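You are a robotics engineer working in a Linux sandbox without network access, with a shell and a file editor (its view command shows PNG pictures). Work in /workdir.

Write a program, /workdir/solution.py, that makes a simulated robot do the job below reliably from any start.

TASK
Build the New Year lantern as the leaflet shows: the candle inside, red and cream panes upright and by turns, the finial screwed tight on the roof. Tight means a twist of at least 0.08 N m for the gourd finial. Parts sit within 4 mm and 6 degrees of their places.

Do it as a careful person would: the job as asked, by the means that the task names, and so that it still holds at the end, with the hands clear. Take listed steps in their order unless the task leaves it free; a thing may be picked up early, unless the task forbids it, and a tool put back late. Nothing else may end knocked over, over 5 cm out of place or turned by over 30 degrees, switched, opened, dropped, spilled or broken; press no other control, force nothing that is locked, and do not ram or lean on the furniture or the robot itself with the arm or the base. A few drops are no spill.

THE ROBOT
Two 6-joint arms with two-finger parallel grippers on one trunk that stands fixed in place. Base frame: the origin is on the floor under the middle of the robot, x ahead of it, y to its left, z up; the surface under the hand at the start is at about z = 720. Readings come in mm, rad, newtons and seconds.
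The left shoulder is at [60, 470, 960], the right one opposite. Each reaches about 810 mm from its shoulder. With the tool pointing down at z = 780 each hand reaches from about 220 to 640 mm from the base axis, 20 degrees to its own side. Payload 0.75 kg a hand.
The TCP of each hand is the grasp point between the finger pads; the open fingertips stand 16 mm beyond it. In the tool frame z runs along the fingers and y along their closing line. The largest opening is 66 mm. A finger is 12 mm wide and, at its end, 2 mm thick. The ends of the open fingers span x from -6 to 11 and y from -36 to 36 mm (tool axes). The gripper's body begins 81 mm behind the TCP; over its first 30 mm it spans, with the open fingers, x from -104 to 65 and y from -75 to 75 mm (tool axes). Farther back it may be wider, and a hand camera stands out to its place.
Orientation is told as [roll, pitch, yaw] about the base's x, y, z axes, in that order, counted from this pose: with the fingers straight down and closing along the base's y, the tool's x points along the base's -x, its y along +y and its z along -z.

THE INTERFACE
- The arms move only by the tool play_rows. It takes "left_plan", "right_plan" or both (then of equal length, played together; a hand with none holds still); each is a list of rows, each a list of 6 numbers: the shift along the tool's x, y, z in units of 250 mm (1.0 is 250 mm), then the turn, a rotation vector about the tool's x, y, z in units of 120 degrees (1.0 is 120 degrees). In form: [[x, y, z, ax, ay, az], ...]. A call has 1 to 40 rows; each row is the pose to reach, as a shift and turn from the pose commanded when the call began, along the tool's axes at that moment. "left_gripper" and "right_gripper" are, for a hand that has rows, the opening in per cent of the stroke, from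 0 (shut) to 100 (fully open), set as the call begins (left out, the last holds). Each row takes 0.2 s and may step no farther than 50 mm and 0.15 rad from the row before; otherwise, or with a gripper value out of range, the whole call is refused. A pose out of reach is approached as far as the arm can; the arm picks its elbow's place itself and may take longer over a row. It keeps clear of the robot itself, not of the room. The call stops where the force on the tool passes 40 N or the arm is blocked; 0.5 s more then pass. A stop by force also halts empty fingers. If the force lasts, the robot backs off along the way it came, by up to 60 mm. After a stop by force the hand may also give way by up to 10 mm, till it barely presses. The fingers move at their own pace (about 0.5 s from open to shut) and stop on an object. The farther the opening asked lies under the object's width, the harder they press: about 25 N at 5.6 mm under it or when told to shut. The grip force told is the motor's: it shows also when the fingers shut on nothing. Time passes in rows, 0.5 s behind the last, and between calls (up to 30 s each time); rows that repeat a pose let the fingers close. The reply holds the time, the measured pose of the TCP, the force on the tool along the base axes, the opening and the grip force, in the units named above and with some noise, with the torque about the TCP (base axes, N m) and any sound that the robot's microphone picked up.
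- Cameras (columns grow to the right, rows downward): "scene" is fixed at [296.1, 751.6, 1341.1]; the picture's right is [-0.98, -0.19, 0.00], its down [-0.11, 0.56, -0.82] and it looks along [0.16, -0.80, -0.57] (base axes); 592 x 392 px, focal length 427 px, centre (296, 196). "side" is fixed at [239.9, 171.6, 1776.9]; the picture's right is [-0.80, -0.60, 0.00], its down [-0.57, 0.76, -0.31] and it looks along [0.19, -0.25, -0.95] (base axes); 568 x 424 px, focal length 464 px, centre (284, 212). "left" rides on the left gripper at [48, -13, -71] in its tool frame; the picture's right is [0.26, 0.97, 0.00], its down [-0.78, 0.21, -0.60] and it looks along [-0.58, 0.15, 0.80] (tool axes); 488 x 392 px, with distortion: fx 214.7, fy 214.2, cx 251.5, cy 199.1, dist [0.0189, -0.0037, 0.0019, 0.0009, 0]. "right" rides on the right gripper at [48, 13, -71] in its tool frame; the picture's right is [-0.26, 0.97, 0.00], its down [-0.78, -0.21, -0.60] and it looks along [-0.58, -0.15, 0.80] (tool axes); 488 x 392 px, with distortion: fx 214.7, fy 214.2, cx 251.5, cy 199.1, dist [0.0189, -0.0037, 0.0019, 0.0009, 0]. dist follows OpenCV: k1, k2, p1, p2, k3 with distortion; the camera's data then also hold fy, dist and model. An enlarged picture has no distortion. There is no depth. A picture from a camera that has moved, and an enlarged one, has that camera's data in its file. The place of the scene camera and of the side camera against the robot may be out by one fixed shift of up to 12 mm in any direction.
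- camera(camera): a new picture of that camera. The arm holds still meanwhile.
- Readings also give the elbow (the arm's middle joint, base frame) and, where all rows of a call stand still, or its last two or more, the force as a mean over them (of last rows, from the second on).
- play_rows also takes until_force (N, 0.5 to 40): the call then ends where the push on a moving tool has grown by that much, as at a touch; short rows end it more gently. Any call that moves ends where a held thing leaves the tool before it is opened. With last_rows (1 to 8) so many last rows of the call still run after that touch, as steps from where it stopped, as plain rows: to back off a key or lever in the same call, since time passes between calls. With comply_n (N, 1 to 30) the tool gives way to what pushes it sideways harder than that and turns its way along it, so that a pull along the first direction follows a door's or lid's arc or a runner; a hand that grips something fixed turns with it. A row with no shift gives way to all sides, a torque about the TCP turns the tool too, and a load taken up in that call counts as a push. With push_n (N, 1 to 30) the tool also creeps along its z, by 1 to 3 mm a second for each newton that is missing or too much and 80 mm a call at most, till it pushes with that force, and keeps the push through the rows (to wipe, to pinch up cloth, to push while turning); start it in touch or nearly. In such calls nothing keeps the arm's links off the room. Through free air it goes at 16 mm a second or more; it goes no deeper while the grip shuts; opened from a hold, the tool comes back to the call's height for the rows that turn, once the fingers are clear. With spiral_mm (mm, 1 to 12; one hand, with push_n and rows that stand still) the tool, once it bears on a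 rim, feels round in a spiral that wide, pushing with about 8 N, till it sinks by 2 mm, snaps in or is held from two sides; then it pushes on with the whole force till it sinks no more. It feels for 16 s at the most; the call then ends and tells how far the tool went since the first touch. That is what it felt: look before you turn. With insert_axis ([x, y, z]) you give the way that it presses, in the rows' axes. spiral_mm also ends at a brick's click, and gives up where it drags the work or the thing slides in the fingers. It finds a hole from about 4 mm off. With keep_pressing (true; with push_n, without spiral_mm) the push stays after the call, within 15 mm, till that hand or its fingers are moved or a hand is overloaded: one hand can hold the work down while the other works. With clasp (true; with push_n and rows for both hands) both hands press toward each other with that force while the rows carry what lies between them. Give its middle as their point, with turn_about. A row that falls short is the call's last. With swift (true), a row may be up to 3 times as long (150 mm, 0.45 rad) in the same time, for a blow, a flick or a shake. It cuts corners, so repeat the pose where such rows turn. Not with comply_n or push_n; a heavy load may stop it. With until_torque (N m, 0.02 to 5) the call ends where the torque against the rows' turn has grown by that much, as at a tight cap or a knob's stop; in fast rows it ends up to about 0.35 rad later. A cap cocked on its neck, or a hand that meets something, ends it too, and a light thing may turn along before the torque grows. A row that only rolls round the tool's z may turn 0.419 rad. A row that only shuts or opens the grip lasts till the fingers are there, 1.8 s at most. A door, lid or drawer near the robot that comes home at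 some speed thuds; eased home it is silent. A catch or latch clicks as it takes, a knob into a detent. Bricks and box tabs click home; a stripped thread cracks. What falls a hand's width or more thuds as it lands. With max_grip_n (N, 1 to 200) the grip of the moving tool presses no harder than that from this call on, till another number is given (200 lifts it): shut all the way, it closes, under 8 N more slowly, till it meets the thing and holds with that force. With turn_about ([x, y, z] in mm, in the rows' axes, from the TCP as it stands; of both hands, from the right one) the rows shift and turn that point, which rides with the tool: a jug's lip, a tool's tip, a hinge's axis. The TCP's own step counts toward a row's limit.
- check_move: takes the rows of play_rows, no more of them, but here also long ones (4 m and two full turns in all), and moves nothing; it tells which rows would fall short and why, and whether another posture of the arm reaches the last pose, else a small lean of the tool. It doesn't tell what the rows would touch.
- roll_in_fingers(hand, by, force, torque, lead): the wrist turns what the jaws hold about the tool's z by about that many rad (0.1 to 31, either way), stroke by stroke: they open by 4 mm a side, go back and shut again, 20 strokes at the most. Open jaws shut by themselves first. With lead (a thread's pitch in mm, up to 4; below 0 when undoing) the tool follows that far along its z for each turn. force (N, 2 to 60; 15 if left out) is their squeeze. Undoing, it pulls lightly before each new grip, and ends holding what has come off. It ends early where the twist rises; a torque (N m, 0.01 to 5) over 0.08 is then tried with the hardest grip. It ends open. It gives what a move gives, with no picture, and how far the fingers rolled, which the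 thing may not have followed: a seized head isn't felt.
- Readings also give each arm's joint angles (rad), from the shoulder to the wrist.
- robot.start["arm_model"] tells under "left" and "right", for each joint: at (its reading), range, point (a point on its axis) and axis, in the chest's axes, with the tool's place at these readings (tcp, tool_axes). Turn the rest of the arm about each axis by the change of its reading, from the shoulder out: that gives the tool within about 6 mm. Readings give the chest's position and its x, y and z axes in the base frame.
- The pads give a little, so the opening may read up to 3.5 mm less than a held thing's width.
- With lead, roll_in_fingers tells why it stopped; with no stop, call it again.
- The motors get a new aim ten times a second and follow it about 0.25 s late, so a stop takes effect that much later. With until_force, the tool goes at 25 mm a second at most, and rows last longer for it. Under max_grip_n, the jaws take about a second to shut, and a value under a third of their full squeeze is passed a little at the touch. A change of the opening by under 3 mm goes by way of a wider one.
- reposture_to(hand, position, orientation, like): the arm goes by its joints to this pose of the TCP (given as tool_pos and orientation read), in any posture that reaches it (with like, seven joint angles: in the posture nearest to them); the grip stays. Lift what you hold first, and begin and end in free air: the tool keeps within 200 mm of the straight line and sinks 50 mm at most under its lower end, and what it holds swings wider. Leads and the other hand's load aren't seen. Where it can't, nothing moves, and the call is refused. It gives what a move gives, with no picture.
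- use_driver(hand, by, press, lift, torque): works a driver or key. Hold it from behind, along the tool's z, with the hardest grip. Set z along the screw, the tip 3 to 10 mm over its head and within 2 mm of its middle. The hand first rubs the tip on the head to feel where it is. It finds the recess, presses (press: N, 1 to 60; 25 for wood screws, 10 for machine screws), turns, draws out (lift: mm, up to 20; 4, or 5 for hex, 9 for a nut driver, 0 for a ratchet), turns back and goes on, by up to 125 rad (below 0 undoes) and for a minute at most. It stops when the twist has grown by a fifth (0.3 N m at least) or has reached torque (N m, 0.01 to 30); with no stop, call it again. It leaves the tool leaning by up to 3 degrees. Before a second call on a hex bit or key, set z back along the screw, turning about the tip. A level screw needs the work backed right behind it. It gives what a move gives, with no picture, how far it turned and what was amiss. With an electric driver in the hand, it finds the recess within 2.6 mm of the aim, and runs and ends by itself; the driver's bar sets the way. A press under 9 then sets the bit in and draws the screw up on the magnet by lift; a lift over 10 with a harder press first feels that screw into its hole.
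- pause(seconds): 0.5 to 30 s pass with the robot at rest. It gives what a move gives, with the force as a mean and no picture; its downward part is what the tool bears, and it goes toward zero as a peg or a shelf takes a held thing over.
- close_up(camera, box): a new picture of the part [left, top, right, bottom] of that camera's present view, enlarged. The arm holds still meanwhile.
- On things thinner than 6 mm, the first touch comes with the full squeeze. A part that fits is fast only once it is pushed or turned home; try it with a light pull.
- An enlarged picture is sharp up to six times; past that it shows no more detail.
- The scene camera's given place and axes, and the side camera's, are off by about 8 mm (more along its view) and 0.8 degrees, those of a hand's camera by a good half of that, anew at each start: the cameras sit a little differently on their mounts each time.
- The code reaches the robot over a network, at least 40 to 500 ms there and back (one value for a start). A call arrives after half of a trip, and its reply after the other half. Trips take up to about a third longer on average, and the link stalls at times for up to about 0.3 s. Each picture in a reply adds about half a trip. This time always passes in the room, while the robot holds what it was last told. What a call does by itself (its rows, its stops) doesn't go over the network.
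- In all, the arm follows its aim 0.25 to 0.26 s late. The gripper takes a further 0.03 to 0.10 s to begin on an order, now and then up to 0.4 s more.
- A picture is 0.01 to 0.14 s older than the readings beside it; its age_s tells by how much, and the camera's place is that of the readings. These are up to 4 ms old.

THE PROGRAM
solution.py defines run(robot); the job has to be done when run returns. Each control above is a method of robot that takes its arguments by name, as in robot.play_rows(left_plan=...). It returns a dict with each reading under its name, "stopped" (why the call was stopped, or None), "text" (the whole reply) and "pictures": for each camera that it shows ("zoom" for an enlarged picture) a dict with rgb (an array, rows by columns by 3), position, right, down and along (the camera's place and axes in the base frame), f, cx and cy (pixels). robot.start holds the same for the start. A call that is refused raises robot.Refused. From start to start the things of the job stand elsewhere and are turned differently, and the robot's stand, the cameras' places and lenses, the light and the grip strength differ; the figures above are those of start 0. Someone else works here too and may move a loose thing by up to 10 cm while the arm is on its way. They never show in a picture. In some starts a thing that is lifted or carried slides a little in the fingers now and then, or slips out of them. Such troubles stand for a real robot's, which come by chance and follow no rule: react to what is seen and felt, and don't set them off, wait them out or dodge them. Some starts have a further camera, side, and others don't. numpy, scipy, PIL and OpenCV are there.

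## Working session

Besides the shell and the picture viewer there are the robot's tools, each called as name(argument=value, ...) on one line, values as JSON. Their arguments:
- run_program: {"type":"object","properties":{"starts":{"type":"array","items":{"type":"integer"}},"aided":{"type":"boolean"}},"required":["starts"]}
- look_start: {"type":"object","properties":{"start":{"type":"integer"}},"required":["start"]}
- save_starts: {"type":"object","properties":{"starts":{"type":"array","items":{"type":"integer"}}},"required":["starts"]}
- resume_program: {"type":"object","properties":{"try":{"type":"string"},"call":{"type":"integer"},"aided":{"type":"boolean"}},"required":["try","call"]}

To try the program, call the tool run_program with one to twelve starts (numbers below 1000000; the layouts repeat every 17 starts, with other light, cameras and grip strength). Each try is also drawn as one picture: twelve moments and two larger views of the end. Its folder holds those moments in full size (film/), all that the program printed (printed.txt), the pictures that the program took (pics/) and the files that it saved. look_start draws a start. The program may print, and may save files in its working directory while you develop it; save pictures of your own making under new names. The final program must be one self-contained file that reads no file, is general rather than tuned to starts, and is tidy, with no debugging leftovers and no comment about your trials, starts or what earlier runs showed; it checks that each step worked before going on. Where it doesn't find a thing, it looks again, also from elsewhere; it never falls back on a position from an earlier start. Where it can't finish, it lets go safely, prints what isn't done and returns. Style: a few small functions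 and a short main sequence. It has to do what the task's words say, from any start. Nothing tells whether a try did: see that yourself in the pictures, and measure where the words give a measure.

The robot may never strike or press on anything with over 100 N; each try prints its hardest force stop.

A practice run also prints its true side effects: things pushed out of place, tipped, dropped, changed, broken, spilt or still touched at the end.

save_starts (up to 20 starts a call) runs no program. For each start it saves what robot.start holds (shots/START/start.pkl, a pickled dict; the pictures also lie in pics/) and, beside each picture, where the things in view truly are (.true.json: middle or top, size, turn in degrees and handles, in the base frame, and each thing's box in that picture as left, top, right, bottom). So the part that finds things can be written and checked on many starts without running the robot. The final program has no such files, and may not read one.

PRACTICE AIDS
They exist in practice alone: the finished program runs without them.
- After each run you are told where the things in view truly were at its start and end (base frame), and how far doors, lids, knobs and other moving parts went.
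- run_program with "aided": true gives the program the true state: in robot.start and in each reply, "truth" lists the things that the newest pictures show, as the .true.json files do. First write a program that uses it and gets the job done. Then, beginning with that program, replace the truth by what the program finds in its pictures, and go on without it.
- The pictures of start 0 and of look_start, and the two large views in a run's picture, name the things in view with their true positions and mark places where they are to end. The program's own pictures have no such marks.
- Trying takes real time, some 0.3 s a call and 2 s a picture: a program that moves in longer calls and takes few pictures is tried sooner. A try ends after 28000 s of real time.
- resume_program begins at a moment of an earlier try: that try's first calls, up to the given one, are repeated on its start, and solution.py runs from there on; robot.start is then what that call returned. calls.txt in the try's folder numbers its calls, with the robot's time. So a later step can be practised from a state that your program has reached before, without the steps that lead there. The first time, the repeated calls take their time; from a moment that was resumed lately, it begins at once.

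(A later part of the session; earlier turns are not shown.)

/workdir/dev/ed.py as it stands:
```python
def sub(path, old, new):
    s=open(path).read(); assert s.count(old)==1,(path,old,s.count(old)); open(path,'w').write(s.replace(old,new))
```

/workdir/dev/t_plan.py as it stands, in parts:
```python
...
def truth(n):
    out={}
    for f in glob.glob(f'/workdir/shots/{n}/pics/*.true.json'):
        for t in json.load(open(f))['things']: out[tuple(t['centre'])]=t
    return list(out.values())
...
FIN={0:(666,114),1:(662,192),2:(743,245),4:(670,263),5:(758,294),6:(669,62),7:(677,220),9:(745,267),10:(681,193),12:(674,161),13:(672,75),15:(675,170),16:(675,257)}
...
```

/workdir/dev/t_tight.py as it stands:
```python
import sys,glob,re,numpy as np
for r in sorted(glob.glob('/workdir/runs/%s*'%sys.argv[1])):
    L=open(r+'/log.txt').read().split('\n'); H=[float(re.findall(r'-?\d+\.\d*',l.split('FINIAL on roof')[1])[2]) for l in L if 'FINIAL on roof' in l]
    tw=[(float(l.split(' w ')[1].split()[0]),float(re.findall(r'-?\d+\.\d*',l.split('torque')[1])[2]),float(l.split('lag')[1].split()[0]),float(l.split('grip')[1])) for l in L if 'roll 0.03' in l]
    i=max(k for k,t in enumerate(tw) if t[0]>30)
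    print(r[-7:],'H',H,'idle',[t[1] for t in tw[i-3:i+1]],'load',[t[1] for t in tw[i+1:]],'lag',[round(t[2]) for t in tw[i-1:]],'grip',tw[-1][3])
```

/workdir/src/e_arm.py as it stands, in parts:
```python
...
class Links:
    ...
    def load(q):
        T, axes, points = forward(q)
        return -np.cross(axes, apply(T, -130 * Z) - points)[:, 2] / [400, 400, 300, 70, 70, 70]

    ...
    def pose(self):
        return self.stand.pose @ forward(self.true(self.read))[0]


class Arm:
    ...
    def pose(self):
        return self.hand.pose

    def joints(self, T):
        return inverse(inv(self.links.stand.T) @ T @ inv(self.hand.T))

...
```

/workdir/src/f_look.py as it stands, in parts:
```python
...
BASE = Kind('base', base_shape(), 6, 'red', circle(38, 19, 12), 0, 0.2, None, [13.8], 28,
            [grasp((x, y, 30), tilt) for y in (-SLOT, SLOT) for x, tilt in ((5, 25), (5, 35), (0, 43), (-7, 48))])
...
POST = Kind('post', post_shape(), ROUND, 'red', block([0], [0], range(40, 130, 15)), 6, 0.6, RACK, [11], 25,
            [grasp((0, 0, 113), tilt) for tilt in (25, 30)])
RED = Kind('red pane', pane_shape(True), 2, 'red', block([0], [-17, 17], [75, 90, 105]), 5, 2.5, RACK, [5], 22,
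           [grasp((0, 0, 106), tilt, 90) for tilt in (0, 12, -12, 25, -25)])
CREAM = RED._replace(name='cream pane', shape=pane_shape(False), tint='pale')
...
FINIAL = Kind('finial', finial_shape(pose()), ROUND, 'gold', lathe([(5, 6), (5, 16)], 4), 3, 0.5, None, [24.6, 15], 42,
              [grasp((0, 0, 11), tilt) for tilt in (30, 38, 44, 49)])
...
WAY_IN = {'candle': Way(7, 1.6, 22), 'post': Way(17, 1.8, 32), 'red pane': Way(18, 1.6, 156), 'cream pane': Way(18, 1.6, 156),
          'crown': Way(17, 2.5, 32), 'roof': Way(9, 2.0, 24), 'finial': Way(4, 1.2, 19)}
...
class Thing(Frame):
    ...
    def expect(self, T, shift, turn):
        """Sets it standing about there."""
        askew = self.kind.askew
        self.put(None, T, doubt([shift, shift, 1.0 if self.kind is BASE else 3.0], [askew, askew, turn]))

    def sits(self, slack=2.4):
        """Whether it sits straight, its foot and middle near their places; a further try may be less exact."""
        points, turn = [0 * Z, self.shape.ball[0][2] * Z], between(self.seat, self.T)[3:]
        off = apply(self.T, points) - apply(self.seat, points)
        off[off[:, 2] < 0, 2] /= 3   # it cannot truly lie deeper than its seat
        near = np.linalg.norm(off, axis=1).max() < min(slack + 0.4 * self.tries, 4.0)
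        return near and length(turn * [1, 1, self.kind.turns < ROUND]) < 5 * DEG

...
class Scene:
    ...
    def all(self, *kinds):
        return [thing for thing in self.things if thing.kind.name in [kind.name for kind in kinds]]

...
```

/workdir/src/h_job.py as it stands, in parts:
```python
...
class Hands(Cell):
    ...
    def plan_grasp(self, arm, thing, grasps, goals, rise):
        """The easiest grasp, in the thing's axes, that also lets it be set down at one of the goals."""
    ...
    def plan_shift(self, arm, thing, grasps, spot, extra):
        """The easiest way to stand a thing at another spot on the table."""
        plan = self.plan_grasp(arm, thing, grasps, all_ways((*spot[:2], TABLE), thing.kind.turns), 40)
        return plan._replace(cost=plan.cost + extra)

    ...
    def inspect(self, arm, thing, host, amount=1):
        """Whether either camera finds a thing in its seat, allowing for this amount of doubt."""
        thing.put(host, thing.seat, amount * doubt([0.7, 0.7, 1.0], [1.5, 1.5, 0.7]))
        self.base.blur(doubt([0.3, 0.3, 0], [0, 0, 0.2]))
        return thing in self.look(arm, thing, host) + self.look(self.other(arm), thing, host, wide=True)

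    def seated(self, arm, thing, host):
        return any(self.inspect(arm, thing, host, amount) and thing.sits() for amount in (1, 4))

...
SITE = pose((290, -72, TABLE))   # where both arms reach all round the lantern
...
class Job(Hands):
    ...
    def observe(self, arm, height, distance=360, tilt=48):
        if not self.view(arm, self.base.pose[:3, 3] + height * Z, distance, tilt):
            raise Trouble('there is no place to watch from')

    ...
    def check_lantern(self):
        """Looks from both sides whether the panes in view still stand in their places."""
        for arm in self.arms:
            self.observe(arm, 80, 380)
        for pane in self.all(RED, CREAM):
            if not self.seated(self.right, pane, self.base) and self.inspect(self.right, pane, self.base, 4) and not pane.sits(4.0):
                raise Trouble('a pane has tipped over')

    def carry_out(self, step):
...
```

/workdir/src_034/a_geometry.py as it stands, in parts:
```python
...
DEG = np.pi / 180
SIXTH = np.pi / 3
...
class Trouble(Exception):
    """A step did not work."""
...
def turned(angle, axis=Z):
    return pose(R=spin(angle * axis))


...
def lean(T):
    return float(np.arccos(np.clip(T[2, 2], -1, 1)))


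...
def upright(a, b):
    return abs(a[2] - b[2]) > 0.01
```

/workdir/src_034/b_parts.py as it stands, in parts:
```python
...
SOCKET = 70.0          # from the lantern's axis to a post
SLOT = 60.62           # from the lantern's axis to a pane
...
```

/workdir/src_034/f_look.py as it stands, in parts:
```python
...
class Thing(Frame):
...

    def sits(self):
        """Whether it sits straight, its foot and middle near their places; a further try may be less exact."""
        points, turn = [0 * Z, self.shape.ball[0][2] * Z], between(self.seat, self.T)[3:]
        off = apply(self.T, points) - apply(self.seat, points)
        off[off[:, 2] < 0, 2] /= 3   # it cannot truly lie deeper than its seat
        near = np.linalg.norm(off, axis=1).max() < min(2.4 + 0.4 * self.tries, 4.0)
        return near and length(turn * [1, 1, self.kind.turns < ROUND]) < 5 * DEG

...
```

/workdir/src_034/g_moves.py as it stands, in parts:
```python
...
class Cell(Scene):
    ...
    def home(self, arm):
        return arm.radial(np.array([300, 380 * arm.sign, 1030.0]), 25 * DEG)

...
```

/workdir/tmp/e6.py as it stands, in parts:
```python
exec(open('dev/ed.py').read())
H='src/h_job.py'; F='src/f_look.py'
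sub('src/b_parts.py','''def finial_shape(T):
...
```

```bash
cd /workdir; cp -r src src_036; cat > dev/t_036.py <<'E'
import numpy as np
D={70:((290,-77,16),[(332,-34),(349,-92),(231,-63),(273,-19),(306,-136),(247,-120)],(289,-78),(289,-78),(290,-76)),
71:((292,-75,-14),[(351,-59),(335,-117),(248,-33),(306,-16),(277,-134),(234,-92)],(292,-74),(292,-75),(293,-74)),
72:((295,-68,-119),[(348,-38),(348,-99),(242,-39),(293,-8),(295,-130),(243,-98)],(295,-69),(294,-70),(295,-69)),
73:((293,-76,89),[(325,-24),(354,-76),(323,-128),(264,-23),(232,-74),(263,-128)],(292,-77),(292,-77),(293,-77)),
74:((289,-70,-30),[(258,-17),(228,-70),(350,-70),(319,-18),(258,-122),(318,-122)],(288,-71),(287,-71),(289,-71)),
75:((283,-75,-31),[(315,-24),(344,-77),(223,-73),(254,-22),(312,-128),(251,-126)],(283,-76),(283,-77),(283,-76)),
76:((287,-71,-120),[(340,-41),(340,-101),(234,-42),(287,-11),(287,-132),(235,-101)],(286,-71),(286,-71),(287,-72)),
77:((294,-77,45),[(353,-60),(336,-120),(251,-34),(309,-18),(278,-135),(236,-92)],(293,-77),(293,-77),(294,-76)),
78:((294,-67,-119),[(346,-35),(347,-97),(241,-37),(293,-6),(296,-128),(243,-98)],(294,-67),(294,-68),(294,-67)),
79:((289,-75,-30),[(350,-76),(320,-128),(259,-23),(319,-23),(258,-127),(229,-76)],(289,-75),(288,-75),(289,-75)),
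80:((291,-71,-14),[(350,-55),(334,-113),(248,-29),(306,-13),(276,-131),(232,-87)],(290,-72),(290,-72),(290,-72)),
81:((289,-74,15),[(333,-31),(348,-91),(232,-57),(273,-15),(305,-132),(247,-117)],(289,-74),(289,-75),(289,-75))}
for n,(b,panes,*rest) in D.items():
    c=np.array(b[:2]); S=np.array([c+60.62*np.array([np.cos(a),np.sin(a)]) for a in np.radians(b[2]+30+60*np.arange(6))])
    d=np.linalg.norm(np.array(panes)[:,None]-S,axis=2); k=d.argmin(1)
    print(n,'pane off',d.min(1).round(1),'by turns',len(set(k[::2]%2))==1 and len(set(k))==6,'crown/roof/candle',[round(float(np.linalg.norm(np.array(p)-c)),1) for p in rest])
E
python3 dev/t_036.py; python3 dev/t_tight.py 036 2>&1 | tail -30; for r in runs/036_start*; do echo $r $(grep -a "PRESS" $r/log.txt | awk '{print $NF}') "| fin" $(grep -a "FINIAL on roof" $r/log.txt | tail -1 | cut -d[ -f3 | cut -d] -f1); done; sed -n '/STEP check_lantern/,$p' runs/036_start78/log.txt | grep -a "inspect\|measure . .* pane\|FAILED" | cut -c1-170 | head -50
```

```text
70 pane off [0.6 0.4 0.7 0.4 1.  1.1] by turns True crown/roof/candle [1.4, 1.4, 1.0]
71 pane off [1.  0.6 0.4 0.7 0.4 0.4] by turns True crown/roof/candle [1.0, 0.0, 1.4]
72 pane off [1.6 1.6 0.4 1.1 1.7 1.2] by turns True crown/roof/candle [1.0, 2.2, 1.0]
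73 pane off [0.8 1.1 1.2 0.4 1.  1.2] by turns True crown/roof/candle [1.4, 1.4, 1.0]
74 pane off [0.9 0.4 0.4 0.6 0.9 1.4] by turns True crown/roof/candle [1.4, 2.2, 1.0]
75 pane off [1.2 1.  1.1 0.4 0.4 1.2] by turns True crown/roof/candle [1.0, 2.0, 1.0]
76 pane off [0.6 0.6 1.4 0.6 0.4 0.6] by turns True crown/roof/candle [1.0, 1.0, 1.0]
77 pane off [1.4 0.9 0.2 0.8 0.6 0.9] by turns True crown/roof/candle [1.0, 1.0, 1.0]
78 pane off [0.8 0.6 0.6 0.4 1.  1. ] by turns True crown/roof/candle [0.0, 1.0, 0.0]
79 pane off [1.1 0.9 0.6 0.6 0.9 1.2] by turns True crown/roof/candle [0.0, 1.0, 0.0]
80 pane off [1.  0.6 0.6 0.9 1.2 1. ] by turns True crown/roof/candle [1.4, 1.4, 1.4]
81 pane off [1.1 1.4 2.  0.5 0.6 0.9] by turns True crown/roof/candle [0.0, 1.0, 1.0]
start70 H [75.54, 74.89, 74.13, 73.35, 72.52, 71.65, 70.81, 70.13, 70.0] idle [0.01, -0.01, -0.04, 0.03] load [0.13, 0.15, 0.17, 0.17] lag [4, 7, 14, 15, 16, 14] grip 24.4
start71 H [75.6, 74.86, 74.01, 73.21, 72.44, 71.57, 70.71, 70.0] idle [0.06, 0.05, 0.02, 0.05] load [0.14, 0.16, 0.19] lag [5, 4, 17, 18, 15] grip 30.0
start72 H [75.66, 74.83, 73.94, 73.07, 72.35, 71.42, 70.67, 70.11, 70.02] idle [0.02, 0.03, 0.05, 0.04] load [0.15, 0.17, 0.2] lag [7, 9, 14, 11, 16] grip 32.9
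start73 H [75.44, 74.77, 73.96, 73.1, 72.21, 71.38, 70.61, 69.93, 69.91] idle [0.0, 0.04, 0.05, 0.07] load [0.13, 0.11, 0.13, 0.15, 0.13, 0.16, 0.16, 0.16] lag [11, 6, 13, 12, 16, 11, 15, 11, 18, 15] grip 34.0
start74 H [75.6, 74.8, 74.06, 73.18, 72.32, 71.47, 70.67, 70.03, 69.92] idle [0.05, 0.02, 0.03, -0.02] load [0.07, 0.05, 0.05, 0.1, 0.13, 0.16, 0.15, 0.13, 0.19, 0.17] lag [6, 4, 10, 7, 4, 10, 15, 10, 12, 15, 10, 18] grip 33.5
start75 H [75.61, 74.8, 73.94, 73.08, 72.34, 71.49, 70.62, 69.95, 69.99] idle [0.06, 0.05, 0.0, 0.08] load [0.14, 0.14, 0.19, 0.19, 0.17, 0.13] lag [4, 6, 12, 14, 14, 15, 9, 15] grip 28.0
start76 H [75.79, 74.79, 73.92, 73.1, 72.25, 71.32, 70.61, 69.84, 70.01] idle [-0.02, 0.02, 0.02, 0.02] load [0.12, 0.1, 0.17, 0.13, 0.15] lag [10, 2, 10, 10, 13, 6, 10] grip 21.3
start77 H [75.2, 74.55, 73.74, 73.01, 72.19, 71.27, 70.61, 70.01, 69.97] idle [0.01, 0.07, 0.03, 0.04] load [0.1, 0.15, 0.17, 0.11, 0.14, 0.15, 0.15, 0.18, 0.18, 0.2] lag [4, 2, 12, 18, 8, 11, 16, 11, 12, 14, 17, 15] grip 27.1
start78 H [76.16, 74.96, 74.12, 73.32, 72.57, 71.58, 70.8, 70.2, 70.12] idle [0.03, 0.01, 0.03, 0.03] load [0.14, 0.15, 0.17, 0.19, 0.13, 0.18, 0.12] lag [9, 6, 12, 12, 11, 12, 13, 17, 16] grip 24.8
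start79 H [75.74, 74.8, 73.92, 73.11, 72.35, 71.53, 70.7, 69.94, 70.06] idle [-0.01, 0.01, 0.0, 0.01] load [0.15, 0.17, 0.18] lag [5, 6, 11, 11, 15] grip 25.9
start80 H [75.61, 74.89, 73.99, 73.17, 72.37, 71.52, 70.68, 69.92, 69.97] idle [0.03, 0.0, 0.01, 0.04] load [0.14, 0.19, 0.2] lag [3, 5, 13, 15, 18] grip 26.9
start81 H [75.49, 74.74, 73.91, 73.02, 72.18, 71.38, 70.47, 69.81, 69.96] idle [0.03, 0.04, 0.0, 0.0] load [0.18, 0.15, 0.24] lag [1, 10, 16, 8, 16] grip 33.1
runs/036_start70 30.54 | fin 0.12 -0.05 70.
runs/036_start71 28.62 | fin 0.12 0.08 70.
runs/036_start72 28.29 | fin 0.09 0.02 70.02
runs/036_start73 33.33 | fin 0.07 -0.02 69.91
runs/036_start74 28.84 | fin 0.05 -0.06 69.92
runs/036_start75 27.65 | fin 0.04 0.03 69.99
runs/036_start76 28.24 | fin 0.08 0.02 70.01
runs/036_start77 26.91 | fin 0.12 -0.03 69.97
runs/036_start78 26.78 | fin 0.3 0.16 70.12
runs/036_start79 27.34 | fin 0.23 0.06 70.06
runs/036_start80 32.23 | fin 0.15 0.02 69.97
runs/036_start81 28.83 | fin -0.01 0.08 69.96
[665 1168 2291]     measure r red pane8 score 0.49 amount 76 f 779 moved [ 1.2  0.1 -0. ] [-0.1  1.6  0.3] sd [0.8 1.4 1.3] [1.5 1.5 0.8]
[666 1168 2294]     measure l red pane8 score 0.79 amount 833 f 735 moved [-1.   0.7 -0.5] [ 1.  -0.7 -0.3] sd [0.8 0.9 1.3] [1.5 0.6 0.7]
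[666 1168 2294]   inspect 1 red pane8 True [ 1.   0.1 -1.5] [0.8 1.  0.3] hand [  48.24 -238.85  231.48]
[667 1168 2298]     measure r red pane9 score 0.76 amount 1036 f 722 moved [ 5.8  0.5 -1.6] [-0.4 -0.4  0.2] sd [1.1 1.  1.2] [1.5 1.5 0.8]
[668 1168 2301]     measure l red pane9 score 0.00 amount 0 f 542 moved [0. 0. 0.] [0. 0. 0.] sd [1.1 0.7 1. ] [0.3 0.3 0.3]
[668 1168 2301]   inspect 1 red pane9 True [ 3.3  1.1 -2.7] [-0.4 -0.2  0.2] hand [ 139.02 -130.63  231.07]
[669 1168 2304]     measure r red pane9 score 0.78 amount 1054 f 655 moved [ 5.1 -1.1 -1.8] [-0.8 -0.8  0.2] sd [2.9 2.9 4.1] [6.  6.  2.8]
[670 1168 2306]     measure l red pane9 score 0.00 amount 0 f 542 moved [0. 0. 0.] [0. 0. 0.] sd [1.4 1.  1.3] [0.4 0.4 0.4]
[670 1168 2306]   inspect 4 red pane9 True [ 4.9 -0.8 -2.1] [-0.8 -0.8  0.3] hand [ 138.24 -131.04  230.8 ]
[671 1168 2309]     measure r red pane9 score 0.78 amount 1023 f 655 moved [ 4.9 -1.2 -1.8] [-0.7 -0.7  0.2] sd [2.9 2.9 4.1] [6.  6.  2.8]
[672 1168 2311]     measure l red pane9 score 0.00 amount 0 f 542 moved [0. 0. 0.] [0. 0. 0.] sd [1.3 1.  1.3] [0.4 0.4 0.4]
[672 1168 2311]   inspect 4 red pane9 True [ 4.7 -0.9 -2.1] [-0.7 -0.7  0.2] hand [ 137.98 -131.11  230.64]
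[672 1168 2311] FAILED Traceback (most recent call last):
[675 1176 2317]     measure r red pane8 score 0.41 amount 246 f 779 moved [1.1 0.1 0.1] [-0.2  0.5  0.9] sd [0.8 1.4 1.2] [1.5 1.5 0.8]
[676 1176 2320]     measure l red pane8 score 0.80 amount 807 f 745 moved [-0.7  1.3  1. ] [ 0.6  0.8 -0.3] sd [0.9 0.9 1.3] [1.5 1.5 0.7]
[676 1176 2320]   inspect 1 red pane8 True [-0.1  0.7  0.2] [ 0.5  0.8 -0.3] hand [  46.89 -238.2   231.84]
[677 1176 2322]     measure r red pane9 score 0.77 amount 1021 f 722 moved [ 4.4  1.1 -1.1] [-0.2 -0.4  0.1] sd [1.1 1.1 1.2] [1.5 1.5 0.8]
[678 1176 2325]     measure l red pane9 score 0.00 amount 0 f 542 moved [0. 0. 0.] [0. 0. 0.] sd [1.1 0.6 1. ] [0.3 0.3 0.3]
[678 1176 2325]   inspect 1 red pane9 True [ 2.7  1.3 -1.8] [-0.3 -0.3  0. ] hand [ 137.95 -131.56  231.68]
[679 1176 2327]     measure r red pane9 score 0.80 amount 1008 f 655 moved [ 2.1 -0.6 -0.6] [-0.4 -0.6  0. ] sd [2.9 2.9 4.1] [6.  6.  2.8]
[680 1176 2330]     measure l red pane9 score 0.00 amount 0 f 542 moved [0. 0. 0.] [0. 0. 0.] sd [1.3 1.  1.3] [0.4 0.4 0.4]
[680 1176 2330]   inspect 4 red pane9 True [ 2.4 -0.5 -0.7] [-0.4 -0.5  0. ] hand [ 135.89 -132.72  231.64]
[681 1176 2331]     measure r red pane10 score 0.00 amount 15 f 1038 moved [0. 0. 0.] [0. 0. 0.] sd [1.4 1.  1.2] [1.5 1.5 0.7]
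[682 1176 2333]     measure l red pane10 score 0.00 amount 14 f 556 moved [0. 0. 0.] [0. 0. 0.] sd [0.8 1.2 1.3] [1.5 1.5 0.7]
[682 1176 2333]   inspect 1 red pane10 False [0. 0. 0.] [0. 0. 0.] hand [-273.8  -104.76  231.64]
[683 1176 2335]     measure r red pane10 score 0.00 amount 11 f 934 moved [0. 0. 0.] [0. 0. 0.] sd [3.1 2.9 4.1] [6.  6.  2.8]
[684 1176 2336]     measure l red pane10 score 0.00 amount 14 f 536 moved [0. 0. 0.] [0. 0. 0.] sd [2.8 3.  4.1] [6.  6.  2.8]
[684 1176 2336]   inspect 4 red pane10 False [0. 0. 0.] [0. 0. 0.] hand [-273.8  -105.11  231.64]
[685 1176 2338]     measure r red pane10 score 0.00 amount 15 f 934 moved [0. 0. 0.] [0. 0. 0.] sd [3.1 2.9 4.1] [6.  6.  2.8]
[686 1176 2340]     measure l red pane10 score 0.00 amount 14 f 536 moved [0. 0. 0.] [0. 0. 0.] sd [2.8 3.  4.1] [6.  6.  2.8]
[686 1176 2340]   inspect 4 red pane10 False [0. 0. 0.] [0. 0. 0.] hand [-273.89 -105.11  231.63]
[687 1176 2342]     measure r cream pane11 score 0.00 amount 2 f 833 moved [0. 0. 0.] [0. 0. 0.] sd [0.9 1.4 1.2] [1.5 1.5 0.8]
[688 1176 2344]     measure l cream pane11 score 0.00 amount 0 f 531 moved [0. 0. 0.] [0. 0. 0.] sd [1.2 0.9 1.3] [1.5 1.5 0.7]
[688 1176 2344]   inspect 1 cream pane11 False [0. 0. 0.] [0. 0. 0.] hand [ -76.26 -237.31  231.63]
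[689 1176 2346]     measure r cream pane11 score 0.00 amount 2 f 760 moved [0. 0. 0.] [0. 0. 0.] sd [2.8 3.  4.1] [6.  6.  2.8]
[690 1176 2348]     measure l cream pane11 score 0.00 amount 0 f 518 moved [0. 0. 0.] [0. 0. 0.] sd [3.  2.9 4.1] [6.  6.  2.8]
[690 1176 2348]   inspect 4 cream pane11 False [0. 0. 0.] [0. 0. 0.] hand [ -76.41 -237.14  231.58]
[691 1176 2351]     measure r cream pane11 score 0.00 amount 2 f 755 moved [0. 0. 0.] [0. 0. 0.] sd [2.8 3.  4.1] [6.  6.  2.8]
[692 1176 2353]     measure l cream pane11 score 0.00 amount 0 f 518 moved [0. 0. 0.] [0. 0. 0.] sd [3.  2.9 4.1] [6.  6.  2.8]
[692 1176 2353]   inspect 4 cream pane11 False [0. 0. 0.] [0. 0. 0.] hand [ -76.48 -237.13  231.55]
[693 1176 2355]     measure r cream pane12 score 0.80 amount 681 f 790 moved [ 1.1 -0.4 -1.3] [-0.2  0.3 -0.4] sd [1.1 0.9 1.2] [1.5 1.5 0.7]
[694 1176 2358]     measure l cream pane12 score 0.00 amount 0 f 613 moved [0. 0. 0.] [0. 0. 0.] sd [0.6 1.  1. ] [0.2 0.3 0.4]
[694 1176 2358]   inspect 1 cream pane12 True [ 0.4 -0.8 -0.9] [-0.1  0.3 -0.4] hand [-152.74 -103.75  231.7 ]
[695 1176 2360]     measure r cream pane13 score 0.00 amount 2 f 925 moved [0. 0. 0.] [0. 0. 0.] sd [1.3 1.  1.2] [1.5 1.5 0.7]
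[696 1176 2361]     measure l cream pane13 score 0.80 amount 559 f 667 moved [-1.  -0.5  1.3] [-0.4  0.4  0.1] sd [1.  0.8 1.3] [1.5 1.5 0.7]
[696 1176 2361]   inspect 1 cream pane13 True [-0.3 -0.1  0.5] [-0.4  0.3  0.1] hand [ 257.79 -132.61  231.7 ]
```

```bash
cd /workdir; grep -a "FIND AGAIN\|FOUND AGAIN" runs/036_start*/log.txt | cut -c1-110; grep -ah "FIND AGAIN\|FOUND AGAIN" runs/0[012]*_start*/log.txt | cut -c1-100 | awk '{$1=$2=$3="";print}' | uniq | head -60; for r in runs/036_start*; do sed -n '/STEP check_lantern/,$p' $r/log.txt | grep -a "inspect . .* True" | sed 's/.*True \[[^]]*\] \[\([^]]*\)\].*/\1/' | awk '{printf "%.1f ", sqrt($1*$1+$2*$2)}'; echo; done
cat > dev/t_sweep.py <<'E'
"""which moved positions can be planned: t_sweep.py kind"""
import sys; kind=sys.argv[1]; sys.argv=sys.argv[:1]
exec(open('/workdir/dev/t_plan.py').read())
def make(n):
    class R: start=pickle.load(open(f'/workdir/shots/{n}/start.pkl','rb')); Refused=KeyError
    J=Job(R); tt=truth(n)
    for t in J.things:
        if t.kind is FINIAL: t.expect(pose((*FIN.get(n,(680,220)),722)),1,1); t.found=True; continue
        m=next(x for x in tt if all(w in x['name'] for w in t.kind.name.split())); tt.remove(m)
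        t.expect(pose((*m['centre'][:2],m['centre'][2]-m['size'][2]/2))@turned((m['yaw']+90*('pane' in m['name']))*DEG),1,1); t.found=True
    for a in J.arms: a.links.read=a.joints(J.home(a))
    return J
J=make(2); rng=np.random.default_rng(0)
if kind=='base':
    for x in 560,590,610,625:
        row=[]
        for y in -120,-80,-40,0,40,80,120:
            ok=''
            for yaw in 0,15,30,45:
                J.base.expect(pose((x,y,720))@turned(yaw*DEG),1,1)
                start, way = J.base.pose[:3, 3], (SITE - J.base.pose)[:3, 3]
                ok+='+' if any(J.plan_shift(arm,J.base,BASE.grasps,start+.2*way,0).cost<np.inf for arm in J.arms) else '.'
            row.append(ok)
        print(x,*row,flush=True)
else:
    J.base.expect(SITE,1,1); b=J.base.pose
    for k,t in enumerate(J.all(POST)): t.expect(b@turned(k*SIXTH)@pose((SOCKET,0,21)),1,1)
    for k,t in enumerate(J.all(RED,CREAM)): t.expect(b@turned((k+.5)*SIXTH)@pose((SLOT,0,20)),1,1)
    t,arm,z,goal={'roof':(J.roof,J.right,722,157),'crown':(J.crown,J.left,722,148)}[kind]
    for x in 640,670,690,710,730,750,770,790:
        row=[]
        for y in 240,300,360,420,480:
            ok=''
            for yaw in 0,20,40:
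                t.expect(pose((x,y*arm.sign,z))@turned(yaw*DEG),1,1)
                p=J.plan_grasp(arm,t,t.kind.grasps,[b@pose(goal*Z)],WAY_IN[kind].rise)
                ok+='%d'%min(p.cost,9) if p.cost<np.inf else '.'
            row.append(ok)
        print(x,*row,flush=True)
E
(timeout 500 python3 dev/t_sweep.py base > tmp/s_base.txt 2>&1 &) ; timeout 250 python3 dev/t_sweep.py roof; timeout 250 python3 dev/t_sweep.py crown; cat tmp/s_base.txt
```

```text
runs/036_start73/log.txt:[487 856 1477] FIND AGAIN finial16 [460.73 -96.08 721.22]
runs/036_start73/log.txt:[490 865 1492] FOUND AGAIN [548.26 -85.51 721.95]
runs/036_start74/log.txt:[477 843 1519] FIND AGAIN roof15 [ 614.96 -371.05  725.28]
runs/036_start74/log.txt:[480 848 1532] FOUND AGAIN [ 631.95 -345.67  725.71]
runs/036_start79/log.txt:[504 895 1602] FIND AGAIN roof15 [ 615.34 -365.08  901.2 ]
runs/036_start79/log.txt:[507 899 1615] FOUND AGAIN [ 615.32 -365.56  724.68]
   FIND AGAIN base0 [535.56 2.43 719.17]
   FOUND AGAIN [479.54 -32.42 719.77]
   FIND AGAIN base0 [535.75 -53.89 719.46]
   FOUND AGAIN [483.25 -34.94 719.89]
   FIND AGAIN finial16 [518.13 -57.99 766.71]
   FOUND AGAIN [607.41 -16.93 723.25]
   FIND AGAIN finial16 [607.41 -16.93 723.25]
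   FOUND AGAIN [608.46 -18.2 722.98]
   FIND AGAIN finial16 [608.46 -18.2 722.98]
   FOUND AGAIN [607.31 -16.24 722.96]
   FIND AGAIN finial16 [607.31 -16.24 722.96]
   FOUND AGAIN [608.4 -19.3 722.61]
   FIND AGAIN finial16 [608.4 -19.3 722.61]
   FOUND AGAIN [612.57 -18.01 722.47]
   FIND AGAIN finial16 [612.57 -18.01 722.47]
   FOUND AGAIN [608.5 -19.52 722.56]
   FIND AGAIN finial16 [608.5 -19.52 722.56]
   FOUND AGAIN [607.76 -18.97 722.66]
   FIND AGAIN finial16 [607.76 -18.97 722.66]
   FOUND AGAIN [608.47 -18.4 723.17]
   FIND AGAIN finial16 [608.47 -18.4 723.17]
   FOUND AGAIN [608.28 -18.29 722.88]
   FIND AGAIN finial16 [608.28 -18.29 722.88]
   FOUND AGAIN [608.78 -19.19 722.91]
   FIND AGAIN finial16 [608.78 -19.19 722.91]
   FOUND AGAIN [608.79 -18.53 723.3 ]
   FIND AGAIN finial16 [608.79 -18.53 723.3 ]
   FOUND AGAIN [608.63 -18.13 722.92]
   FIND AGAIN finial16 [608.63 -18.13 722.92]
   FOUND AGAIN [608.25 -17.8 722.98]
   FIND AGAIN finial16 [608.25 -17.8 722.98]
   FOUND AGAIN [608.5 -18.79 722.73]
   FIND AGAIN roof15 [ 645.1 -341.56 725.76]
   FOUND AGAIN [ 601.94 -307.46 725.65]
   FIND AGAIN crown14 [687.47 335.99 778.14]
   FOUND AGAIN [695.52 347.44 729.27]
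   FIND AGAIN roof15 [ 625.19 -312.89 725.44]
   FOUND AGAIN [ 608.34 -288.06 725.58]
0.5 0.3 0.4 0.1 0.7 
1.0 0.4 0.7 0.7 
0.6 1.6 0.4 0.3 0.7 
1.0 0.8 0.9 0.8 0.7 
0.9 1.0 1.4 0.4 0.5 0.2 
1.5 0.6 0.5 0.8 0.7 
1.4 1.0 0.9 0.3 
1.3 1.0 1.1 0.5 0.4 
1.3 0.4 1.1 1.0 0.9 0.4 0.6 0.3 0.5 
1.0 0.9 1.6 0.8 0.6 0.3 
1.2 0.6 0.4 0.5 
0.7 0.2 0.9 0.6 0.5 
640 000 000 000 000 000
670 111 000 000 000 000
690 444 111 000 000 000
710 ... 555 111 111 011
730 ... ... ... 555 444
750 ... ... ... ... ...
770 ... ... ... ... ...
790 ... ... ... ... ...
640 000 000 000 000 000
670 000 000 000 000 000
690 012 000 000 000 000
710 32. 111 000 000 000
730 ... 334 212 201 201
750 ... ... .4. .33 .33
770 ... ... ... ... ...
790 ... ... ... ... ...
560 ++++ ++++ ++++ ++++ ++++ ++++ ++++
590 ++++ ++++ ++++ ++++ ++++ ++++ ++++
610 ++++ ++++ ++++ ++++ ++++ ++++ ++++
```

```bash
cd /workdir; python3 - <<'E'
exec(open('dev/ed.py').read())
sub('src/h_job.py', '''        """Looks from both sides whether the panes in view still stand in their places."""
        for arm in self.arms:
            self.observe(arm, 80, 380)
        for pane in self.all(RED, CREAM):
            if not self.seated(self.right, pane, self.base) and self.inspect(self.right, pane, self.base, 4) and not pane.sits(4.0):
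                raise Trouble('a pane has tipped over')
''', '''        """Looks from both sides whether the panes in view still stand upright."""
        for arm in self.arms:
            self.observe(arm, 80, 380)
        for pane in self.all(RED, CREAM):
            if self.inspect(self.right, pane, self.base, 3) and lean(pane.T) > 3.5 * DEG:
                raise Trouble('a pane has tipped over')
''')
sub('src/f_look.py', '''    def sits(self, slack=2.4):''', '''    def sits(self):''')
sub('src/f_look.py', '''min(slack + 0.4 * self.tries, 4.0)''', '''min(2.4 + 0.4 * self.tries, 4.0)''')
E
grep -ah "text:" runs/036_start*/log.txt | sed 's/^\[[^]]*\] *//' | sed 's/[0-9.]\+/N/g' | sort | uniq -c | sort -rn | head; grep -ah "STOPPED" runs/036_start*/log.txt | sed 's/^\[[^]]*\] *//' | sed 's/[0-9.]\+/N/g' | sort | uniq -c; cat src/a_geometry.py src/c_vision.py src/d_world.py
```

```text
     12 text: stopped in row N (right hand): the torque grew by the amount asked; the commanded pose is now the measured one
      1 text: stopped in row N (right hand): the held thing left the tool; the commanded pose is now the measured one
      1 STOPPED play_rows stopped in row N (right hand): the held thing left the tool; the commanded pose is now the measured one
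     12 STOPPED play_rows stopped in row N (right hand): the torque grew by the amount asked; the commanded pose is now the measured one
"""Builds the New Year lantern: candle, posts, red panes, cream panes, crown, roof, finial.

Every part has a wire model that is fitted to enlarged pictures. One Kalman filter holds the
places of the parts together with the errors of the arms and cameras, so each picture both
finds a part and calibrates the hand that looks at it. Lengths are in mm, angles in rad.
"""
from collections import namedtuple
from functools import cached_property, lru_cache

import cv2
import numpy as np
from scipy.spatial import ConvexHull
from scipy.spatial.transform import Rotation

TABLE = 720.0
DEG = np.pi / 180
SIXTH = np.pi / 3
X, Y, Z = np.eye(3)


class Trouble(Exception):
    """A step did not work."""


class Slipped(Trouble):
    """The held thing has left the fingers."""


# ---------------------------------------------------------------- poses

def spin(vector):
    return cv2.Rodrigues(np.asarray(vector, float))[0]


def rotvec(R):
    return Rotation.from_matrix(R).as_rotvec()


def pose(place=(0, 0, 0), R=np.eye(3)):
    T = np.eye(4)
    T[:3, :3], T[:3, 3] = R, place
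    return T


def turned(angle, axis=Z):
    return pose(R=spin(angle * axis))


def inv(T):
    return pose(-T[:3, :3].T @ T[:3, 3], T[:3, :3].T)


def apply(T, points):
    return np.asarray(points, float) @ T[:3, :3].T + T[:3, 3]


def nudge(step):
    return pose(step[:3], spin(step[3:]))


def between(A, B):
    """The shift and turn that lead from pose A to pose B, in A's axes."""
    D = inv(A) @ B
    return np.r_[D[:3, 3], rotvec(D[:3, :3])]


def adjoint(T):
    R = T[:3, :3]
    return np.block([[R, np.cross(T[:3, 3], R.T).T], [np.zeros((3, 3)), R]])


def raised(T, height):
    return pose(height * Z) @ T


def unit(v):
    return v / (np.linalg.norm(v, axis=-1, keepdims=True) + 1e-12)


def length(v):
    return float(np.linalg.norm(v))


def heading(v):
    return float(np.arctan2(v[1], v[0]))


def within(A, B, near):
    return (np.abs(between(A, B)) < near).all()


def apart(A, B):
    """The level distance between two poses."""
    return length((A - B)[:2, 3])


def lean(T):
    return float(np.arccos(np.clip(T[2, 2], -1, 1)))


# ---------------------------------------------------------------- wire models

def circle(radius, z, n=32, at=(0, 0)):
    a = np.arange(n) * 2 * np.pi / n
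    radius *= 1 + 0.65 * (1 - np.cos(np.pi / n)) * (n > 6)
    return np.c_[at[0] + radius * np.cos(a), at[1] + radius * np.sin(a), np.full(n, float(z))]


def lathe(profile, n=32, at=(0, 0)):
    return np.vstack([circle(r, z, n, at) for r, z in profile])


def block(xs, ys, zs):
    return np.array([[x, y, z] for x in xs for y in ys for z in zs], float)


class Shape:
    """Convex solids, which hide what lies behind them, and sample points on their edges.

    A row holds a point, its edge's direction, the normals of the two faces that meet there,
    whether it shows as a crease, the sign of the step in brightness across it, and a weight.
    """

    def __init__(self, step=2.5):
        self.step, self.solids, self.wires, self.rows = step, [], [], np.zeros((0, 15))

    def line(self, a, b, n1, n2, crease=True, sign=0, weight=1.0):
        a, b = np.asarray(a, float), np.asarray(b, float)
        n = max(1, round(length(b - a) / self.step))
        rest = np.r_[unit(b - a), n1, n2, crease, sign, weight * length(b - a) / n / self.step]
        points = a + (np.arange(n)[:, None] + 0.5) / n * (b - a)
        self.rows = np.vstack([self.rows, np.c_[points, np.tile(rest, (n, 1))]])

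    def solid(self, points, keep=lambda a, b: True, **style):
        hull = ConvexHull(points)
        middle = points.mean(0)
        radius = np.linalg.norm(points - middle, axis=1).max()
        self.solids.append((np.unique(hull.equations.round(5), axis=0), middle, radius))
        for i, (corners, neighbours) in enumerate(zip(hull.simplices, hull.neighbors)):
            for k, j in enumerate(neighbours):
                n1, n2 = hull.equations[i, :3], hull.equations[j, :3]
                a, b = points[np.delete(corners, k)]
                if j > i and n1 @ n2 < 0.9999:
                    self.wires.append(np.linspace(a, b, 2 + int(length(b - a) / 6)))
                    if keep and keep(a, b):
                        self.line(a, b, n1, n2, n1 @ n2 < 0.8, **style)

    def mark(self, points, normal=Z, **style):
        """A closed line drawn on a face, anticlockwise; sign 1 is brighter within."""
        for a, b in zip(points, np.roll(points, -1, 0)):
            self.line(a, b, normal, normal, **style)

    @cached_property
    def cloud(self):
        """Points some 6 mm apart on all edges."""
        points = np.vstack(self.wires)
        return points[np.unique(np.round(points / 6), axis=0, return_index=True)[1]]

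    @cached_property
    def ball(self):
        middle = (self.cloud.min(0) + self.cloud.max(0)) / 2
        return middle, np.linalg.norm(self.cloud - middle, axis=1).max() + 4

    def hides(self, points, eye, grow=0.0):
        hidden, rays = np.zeros(len(points), bool), eye - points
        ways = unit(rays)

        def passing(middle, radius):
            arm = middle - points
            return (arm * arm).sum(1) - (arm * ways).sum(1) ** 2 < (radius + 2 * grow + 1) ** 2

        for planes, middle, radius in self.solids if passing(*self.ball).any() else ():
            near = np.flatnonzero(passing(middle, radius) & ~hidden)
            rate = rays[near] @ planes[:, :3].T + 1e-12
            t = -(points[near] @ planes[:, :3].T + planes[:, 3] - grow) / rate
            enter, leave = np.where(rate < 0, t, 0).max(1), np.where(rate >= 0, t, 1).min(1)
            hidden[near] = np.maximum(enter, 0) < np.minimum(leave, 1)
        return hidden

    def gap(self, other, T, far=40.0):
        """About how far the other shape, at pose T in this one's axes, keeps from it; far at most."""
        gap = far
        if length(apply(T, other.ball[0]) - self.ball[0]) < self.ball[1] + other.ball[1] + far:
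            for shape, points in (self, apply(T, other.cloud)), (other, apply(inv(T), self.cloud)):
                for planes, middle, radius in shape.solids:
                    near = points[((points - middle) ** 2).sum(1) < (radius + far) ** 2]
                    gap = (near @ planes[:, :3].T + planes[:, 3]).max(1).min(initial=gap)
        return gap


def above(z):
    return lambda a, b: max(a[2], b[2]) > z


def upright(a, b):
    return abs(a[2] - b[2]) > 0.01


# ---------------------------------------------------------------- fitting models to pictures

class View:
    """An undistorted picture; points are given in its camera's axes."""

    def __init__(self, picture):
        self.f, self.centre = picture['f'], np.array([picture['cx'], picture['cy']]) - 0.5
        self.image = cv2.GaussianBlur(picture['rgb'].astype(np.float32), (0, 0), 0.8)
        self.size = np.array(self.image.shape[1::-1])
        self.maps = {}

    def pixel(self, points):
        return self.centre + self.f * points[..., :2] / np.maximum(points[..., 2:], 1)

    def shows(self, points, margin=3):
        uv = self.pixel(points)
        return (points[..., 2] > 15) & (uv > margin).all(-1) & (uv < self.size - 1 - margin).all(-1)

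    def sample(self, uv):
        uv = uv.astype(np.float32)
        return cv2.remap(self.image, uv[..., 0], uv[..., 1], cv2.INTER_LINEAR, borderMode=cv2.BORDER_REPLICATE)

    def tint(self, name, points):
        """From 0 to 1, how well the picture has the colour red, gold or pale at these points."""
        if name not in self.maps:
            r, g, b = np.log(self.image + 14).transpose(2, 0, 1)
            red, gold = r - g - 0.5 * (g - b), g - b - 0.5 * (r - g)
            self.maps['red'], self.maps['gold'] = np.clip((red - 0.1) / 0.2, 0, 1), np.clip((gold - 0.45) / 0.25, 0, 1)
            self.maps['pale'] = (1 - self.maps['red']) * (1 - self.maps['gold']) * (g > np.median(g) - 0.5)
        i, j = np.moveaxis(np.clip(np.round(self.pixel(points)), 0, self.size - 1).astype(int), -1, 0)
        return self.maps[name][j, i] * self.shows(points)

    def edge_maps(self, cell):
        """How clearly an edge faces each of 16 ways (and of 8, sign aside), at 1/cell size."""
        if cell not in self.maps:
            small = np.log(cv2.resize(self.image, None, fx=1 / cell, fy=1 / cell, interpolation=cv2.INTER_AREA) + 14)
            gx, gy = cv2.Sobel(small, -1, 1, 0) / 8, cv2.Sobel(small, -1, 0, 1) / 8
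            total, maps = (gx * gx + gy * gy).mean(2) + 0.03 ** 2, []
            for a in np.arange(16) * np.pi / 8:
                g = gx * np.float32(np.cos(a)) + gy * np.float32(np.sin(a))
                maps.append(cv2.GaussianBlur(((g * g).mean(2) / total) ** 2 * (g.mean(2) > 0), (0, 0), 0.8))
            maps = np.array(maps)
            maps[:, [0, -1]] = maps[:, :, [0, -1]] = 0
            self.maps[cell] = np.concatenate([maps, maps[:8] + maps[8:]])
        return self.maps[cell]


class Outline:
    """The edge points of a shape that a view shows, with the shape at pose T in the camera's axes."""

    def __init__(self, view, shape, T, blockers=(), every=1):
        rows, eye = shape.rows[::every], inv(T)[:3, 3]
        sight = unit(eye - rows[:, :3])
        f1, f2 = (sight * rows[:, 6:9]).sum(1), (sight * rows[:, 9:12]).sum(1)
        rim = f1 * f2 < 0
        ok = (rim | (rows[:, 12] > 0) & (np.minimum(f1, f2) > 0.05)) & view.shows(apply(T, rows[:, :3]))
        ok[ok] = ~shape.hides(rows[ok, :3], eye, -0.2)
        for other, T_other, grow in blockers:
            ok[ok] = ~other.hides(apply(inv(T_other) @ T, rows[ok, :3]), inv(T_other)[:3, 3], grow)
        rows, rim = rows[ok], rim[ok]
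        self.local, self.points = rows[:, :3], apply(T, rows[:, :3])
        self.uv = view.pixel(self.points)
        along = view.pixel(self.points + 0.1 * rows[:, 3:6] @ T[:3, :3].T) - self.uv
        outward = view.pixel(self.points + 0.05 * (rows[:, 6:9] + rows[:, 9:12]) @ T[:3, :3].T) - self.uv
        self.normal = unit(np.c_[along[:, 1], -along[:, 0]])
        self.normal[rim & ((outward * self.normal).sum(1) > 0)] *= -1
        self.sign = rows[:, 13] * (rim | (rows[:, 6:9] == rows[:, 9:12]).all(1))
        self.weight = rows[:, 14] * np.linalg.norm(along, axis=1) * self.points[:, 2] / (0.1 * view.f)
        self.amount = float(self.weight.sum() * shape.step * every)

    def moved(self, steps):
        return self.local + steps[:, None, :3] + np.cross(steps[:, None, 3:], self.local)


def edges_near(view, line, reach):
    """For each outline point, the offsets of the picture's edges along its normal, and their clearness."""
    steps = np.arange(-reach - 2, reach + 2.01, 0.5)
    across = line.uv[:, None] + steps[None, :, None] * line.normal[:, None]
    tangent = line.normal[:, None, ::-1] * [-1, 1]
    colour = sum(view.sample(across + k * tangent) for k in (-1.2, 0, 1.2)) / 3
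    slope = (colour[:, 4:] - colour[:, :-4]) / 2
    contrast = (slope / ((colour[:, 4:] + colour[:, :-4]) / 2 + 14))[:, 1:-1]
    size = np.sqrt((slope * slope).mean(2))
    a, b, c = size[:, :-2], size[:, 1:-1], size[:, 2:]
    peak = (b > a) & (b >= c)
    energy = (contrast * contrast).mean(2) * np.where(line.sign[:, None] * contrast.mean(2) < 0, 0.02, 1)
    clear = peak * energy / (energy + 0.035 ** 2) * np.sqrt(b / (size.max(1, keepdims=True) + 1e-6))
    return steps[3:-3] + 0.25 * (a - c) / np.where(peak, a - 2 * b + c, -1), clear


def fit(view, shape, T, prior, spread, blockers=(), reaches=(8, 5, 3, 2, 2)):
    """Draws the outline onto the picture's edges, from pose T, held to prior by the covariance spread.

    Gives the pose, the share of the outline that lies on edges, and the information gained.
    """
    hold = np.linalg.inv(spread)
    for reach in reaches:
        line = Outline(view, shape, T, blockers)
        if line.amount < 20:
            return T, 0.0, np.zeros((6, 6))
        offset, clear = edges_near(view, line, reach)
        pull = np.c_[line.normal * view.f, -(line.normal * (line.uv - view.centre)).sum(1)]
        pull = pull / line.points[:, 2:] @ T[:3, :3]
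        J = np.c_[pull, np.cross(line.local, pull)]
        gone, step = between(prior, T), np.zeros(6)
        for width in reach * np.array([0.7, 0.5, 0.4, 0.33, 0.33]):
            vote = clear * np.exp(-0.5 * ((offset - (J @ step)[:, None]) / width) ** 2)
            total = vote.sum(1)
            trust = line.weight * total / (total + 0.15) / (2 + 2 * width ** 2)
            info = (J.T * trust) @ J
            step = np.linalg.solve(info + hold, (J.T * trust) @ ((vote * offset).sum(1) / (total + 1e-9)) - hold @ gone)
        T = T @ nudge(step)
    hit = (clear * np.exp(-0.5 * ((offset - (J @ step)[:, None]) / 1.2) ** 2)).max(1)
    return T, float(hit @ line.weight / line.weight.sum()), info


def sweep(view, line, T, steps, cell):
    """The share of the outline that lies on edges, at pose T moved by each of these steps."""
    maps = view.edge_maps(cell)
    way = np.round(np.arctan2(line.normal[:, 1], line.normal[:, 0]) * 8 / np.pi).astype(int)
    way = np.where(line.sign == 0, 16 + way % 8, (way + 8 * (line.sign < 0)) % 16)
    uv = (view.pixel(apply(T, line.moved(steps))) + 0.5) / cell
    uv = np.clip(uv, 0, np.array(maps.shape[:0:-1]) - 1).astype(int)
    return maps[way, uv[..., 1], uv[..., 0]] @ line.weight / line.weight.sum()


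SCATTER = np.random.default_rng(0).normal(size=(2000, 6)) * np.linspace(0, 1, 2000)[:, None] ** 0.25 * 1.5


def track(view, shape, T, spread, blockers):
    """Fits a shape that is expected at pose T; the greater the doubt, the wider it first looks round."""
    line = Outline(view, shape, T, blockers, 1 + len(shape.rows) // 400)
    if line.amount < 20:
        return T, 0.0, np.zeros((6, 6))
    steps = SCATTER @ np.linalg.cholesky(spread).T
    stray = ((view.pixel(apply(T, line.moved(steps[::20]))) - line.uv) * line.normal).sum(2).std(0).max()
    best = fit(view, shape, T, T, spread, blockers)
    if best[1] < (0.5 if stray < 2 else 0.72):
        cell = int(np.clip(stray / 5, 2, 8))
        scores = sweep(view, line, T, steps, cell) * (1 - 0.006 * (SCATTER ** 2).sum(1))
        for step in steps[np.argsort(-scores)[:5]]:
            found = fit(view, shape, T @ nudge(step), T, spread, blockers, (3 * cell + 4, 2 * cell + 3, 6, 4, 3, 2, 2))
            best = found if found[1] > best[1] + 0.01 else best
            if best[1] > 0.75:
                break
    return best


# ---------------------------------------------------------------- what is known, and how well

def doubt(shift, turn):
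    """Standard deviations of a pose, from mm and degrees (one number or three of each)."""
    return np.r_[np.ones(3) * shift, np.ones(3) * turn * DEG]


class Filter:
    """A Kalman filter over the small errors of all frames."""
    SIZE = 162

    def __init__(self):
        self.P, self.frames, self.used = np.zeros((self.SIZE, self.SIZE)), [], 0

    def enrol(self, frame, size):
        self.frames.append(frame)
        self.used += size
        return slice(self.used - size, self.used)

    def relate(self, a, b):
        """Frame b's pose in a's axes, how it depends on the errors, and its covariance."""
        (Ta, Ja), (Tb, Jb) = locate(a), locate(b)
        T = inv(Ta) @ Tb
        J = Jb - adjoint(inv(T)) @ Ja
        return T, J, J @ self.P @ J.T

    def correct(self, a, b, found, info, noise):
        """Takes in that b was fitted at this pose in a's axes."""
        T, J, spread = self.relate(a, b)
        spread, gain = spread + noise, self.P @ J.T
        miss = between(T, found)
        self.absorb(gain @ np.linalg.solve(spread, miss))
        rest = between(self.relate(a, b)[0], found) - noise @ np.linalg.solve(spread, miss)
        self.absorb(gain @ np.linalg.solve(spread, rest))
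        self.P -= gain @ np.linalg.solve(np.eye(6) + info @ spread, info) @ gain.T
        self.P = (self.P + self.P.T) / 2

    def absorb(self, step):
        for frame in self.frames:
            frame.absorb(step[frame.slot])


def locate(frame):
    """A frame's pose in the base frame (None is that frame itself), and how it depends on the errors."""
    return frame.locate() if frame else (pose(), np.zeros((6, Filter.SIZE)))


class Frame:
    """A pose T in the axes of a parent frame (of the robot's base, if it has none)."""

    def __init__(self, known, parent, T, sigmas):
        self.known, self.slot = known, known.enrol(self, 6)
        self.put(parent, T, sigmas)

    def put(self, parent, T, sigmas, pivot=None):
        """Forgets all about the frame and sets it anew."""
        self.parent, self.T = parent, T
        self.known.P[self.slot] = self.known.P[:, self.slot] = 0
        self.blur(sigmas, pivot)

    def blur(self, sigmas, pivot=None):
        """Adds doubt, about the frame itself or a pivot given in the parent's axes."""
        A = adjoint(inv(self.T) @ (self.T if pivot is None else pivot)) * sigmas
        self.known.P[self.slot, self.slot] += A @ A.T

    def hang(self, parent):
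        """Changes the parent and keeps what is known."""
        self.T, J, _ = self.known.relate(parent, self)
        self.parent, P = parent, self.known.P
        P[self.slot] = J @ P
        P[:, self.slot] = P @ J.T

    def absorb(self, step):
        self.T = self.T @ nudge(step)

    def locate(self):
        T, J = locate(self.parent)
        J = adjoint(inv(self.T)) @ J
        J[:, self.slot] += np.eye(6)
        return T @ self.T, J

    @property
    def pose(self):
        return self.parent.pose @ self.T if self.parent else self.T
```

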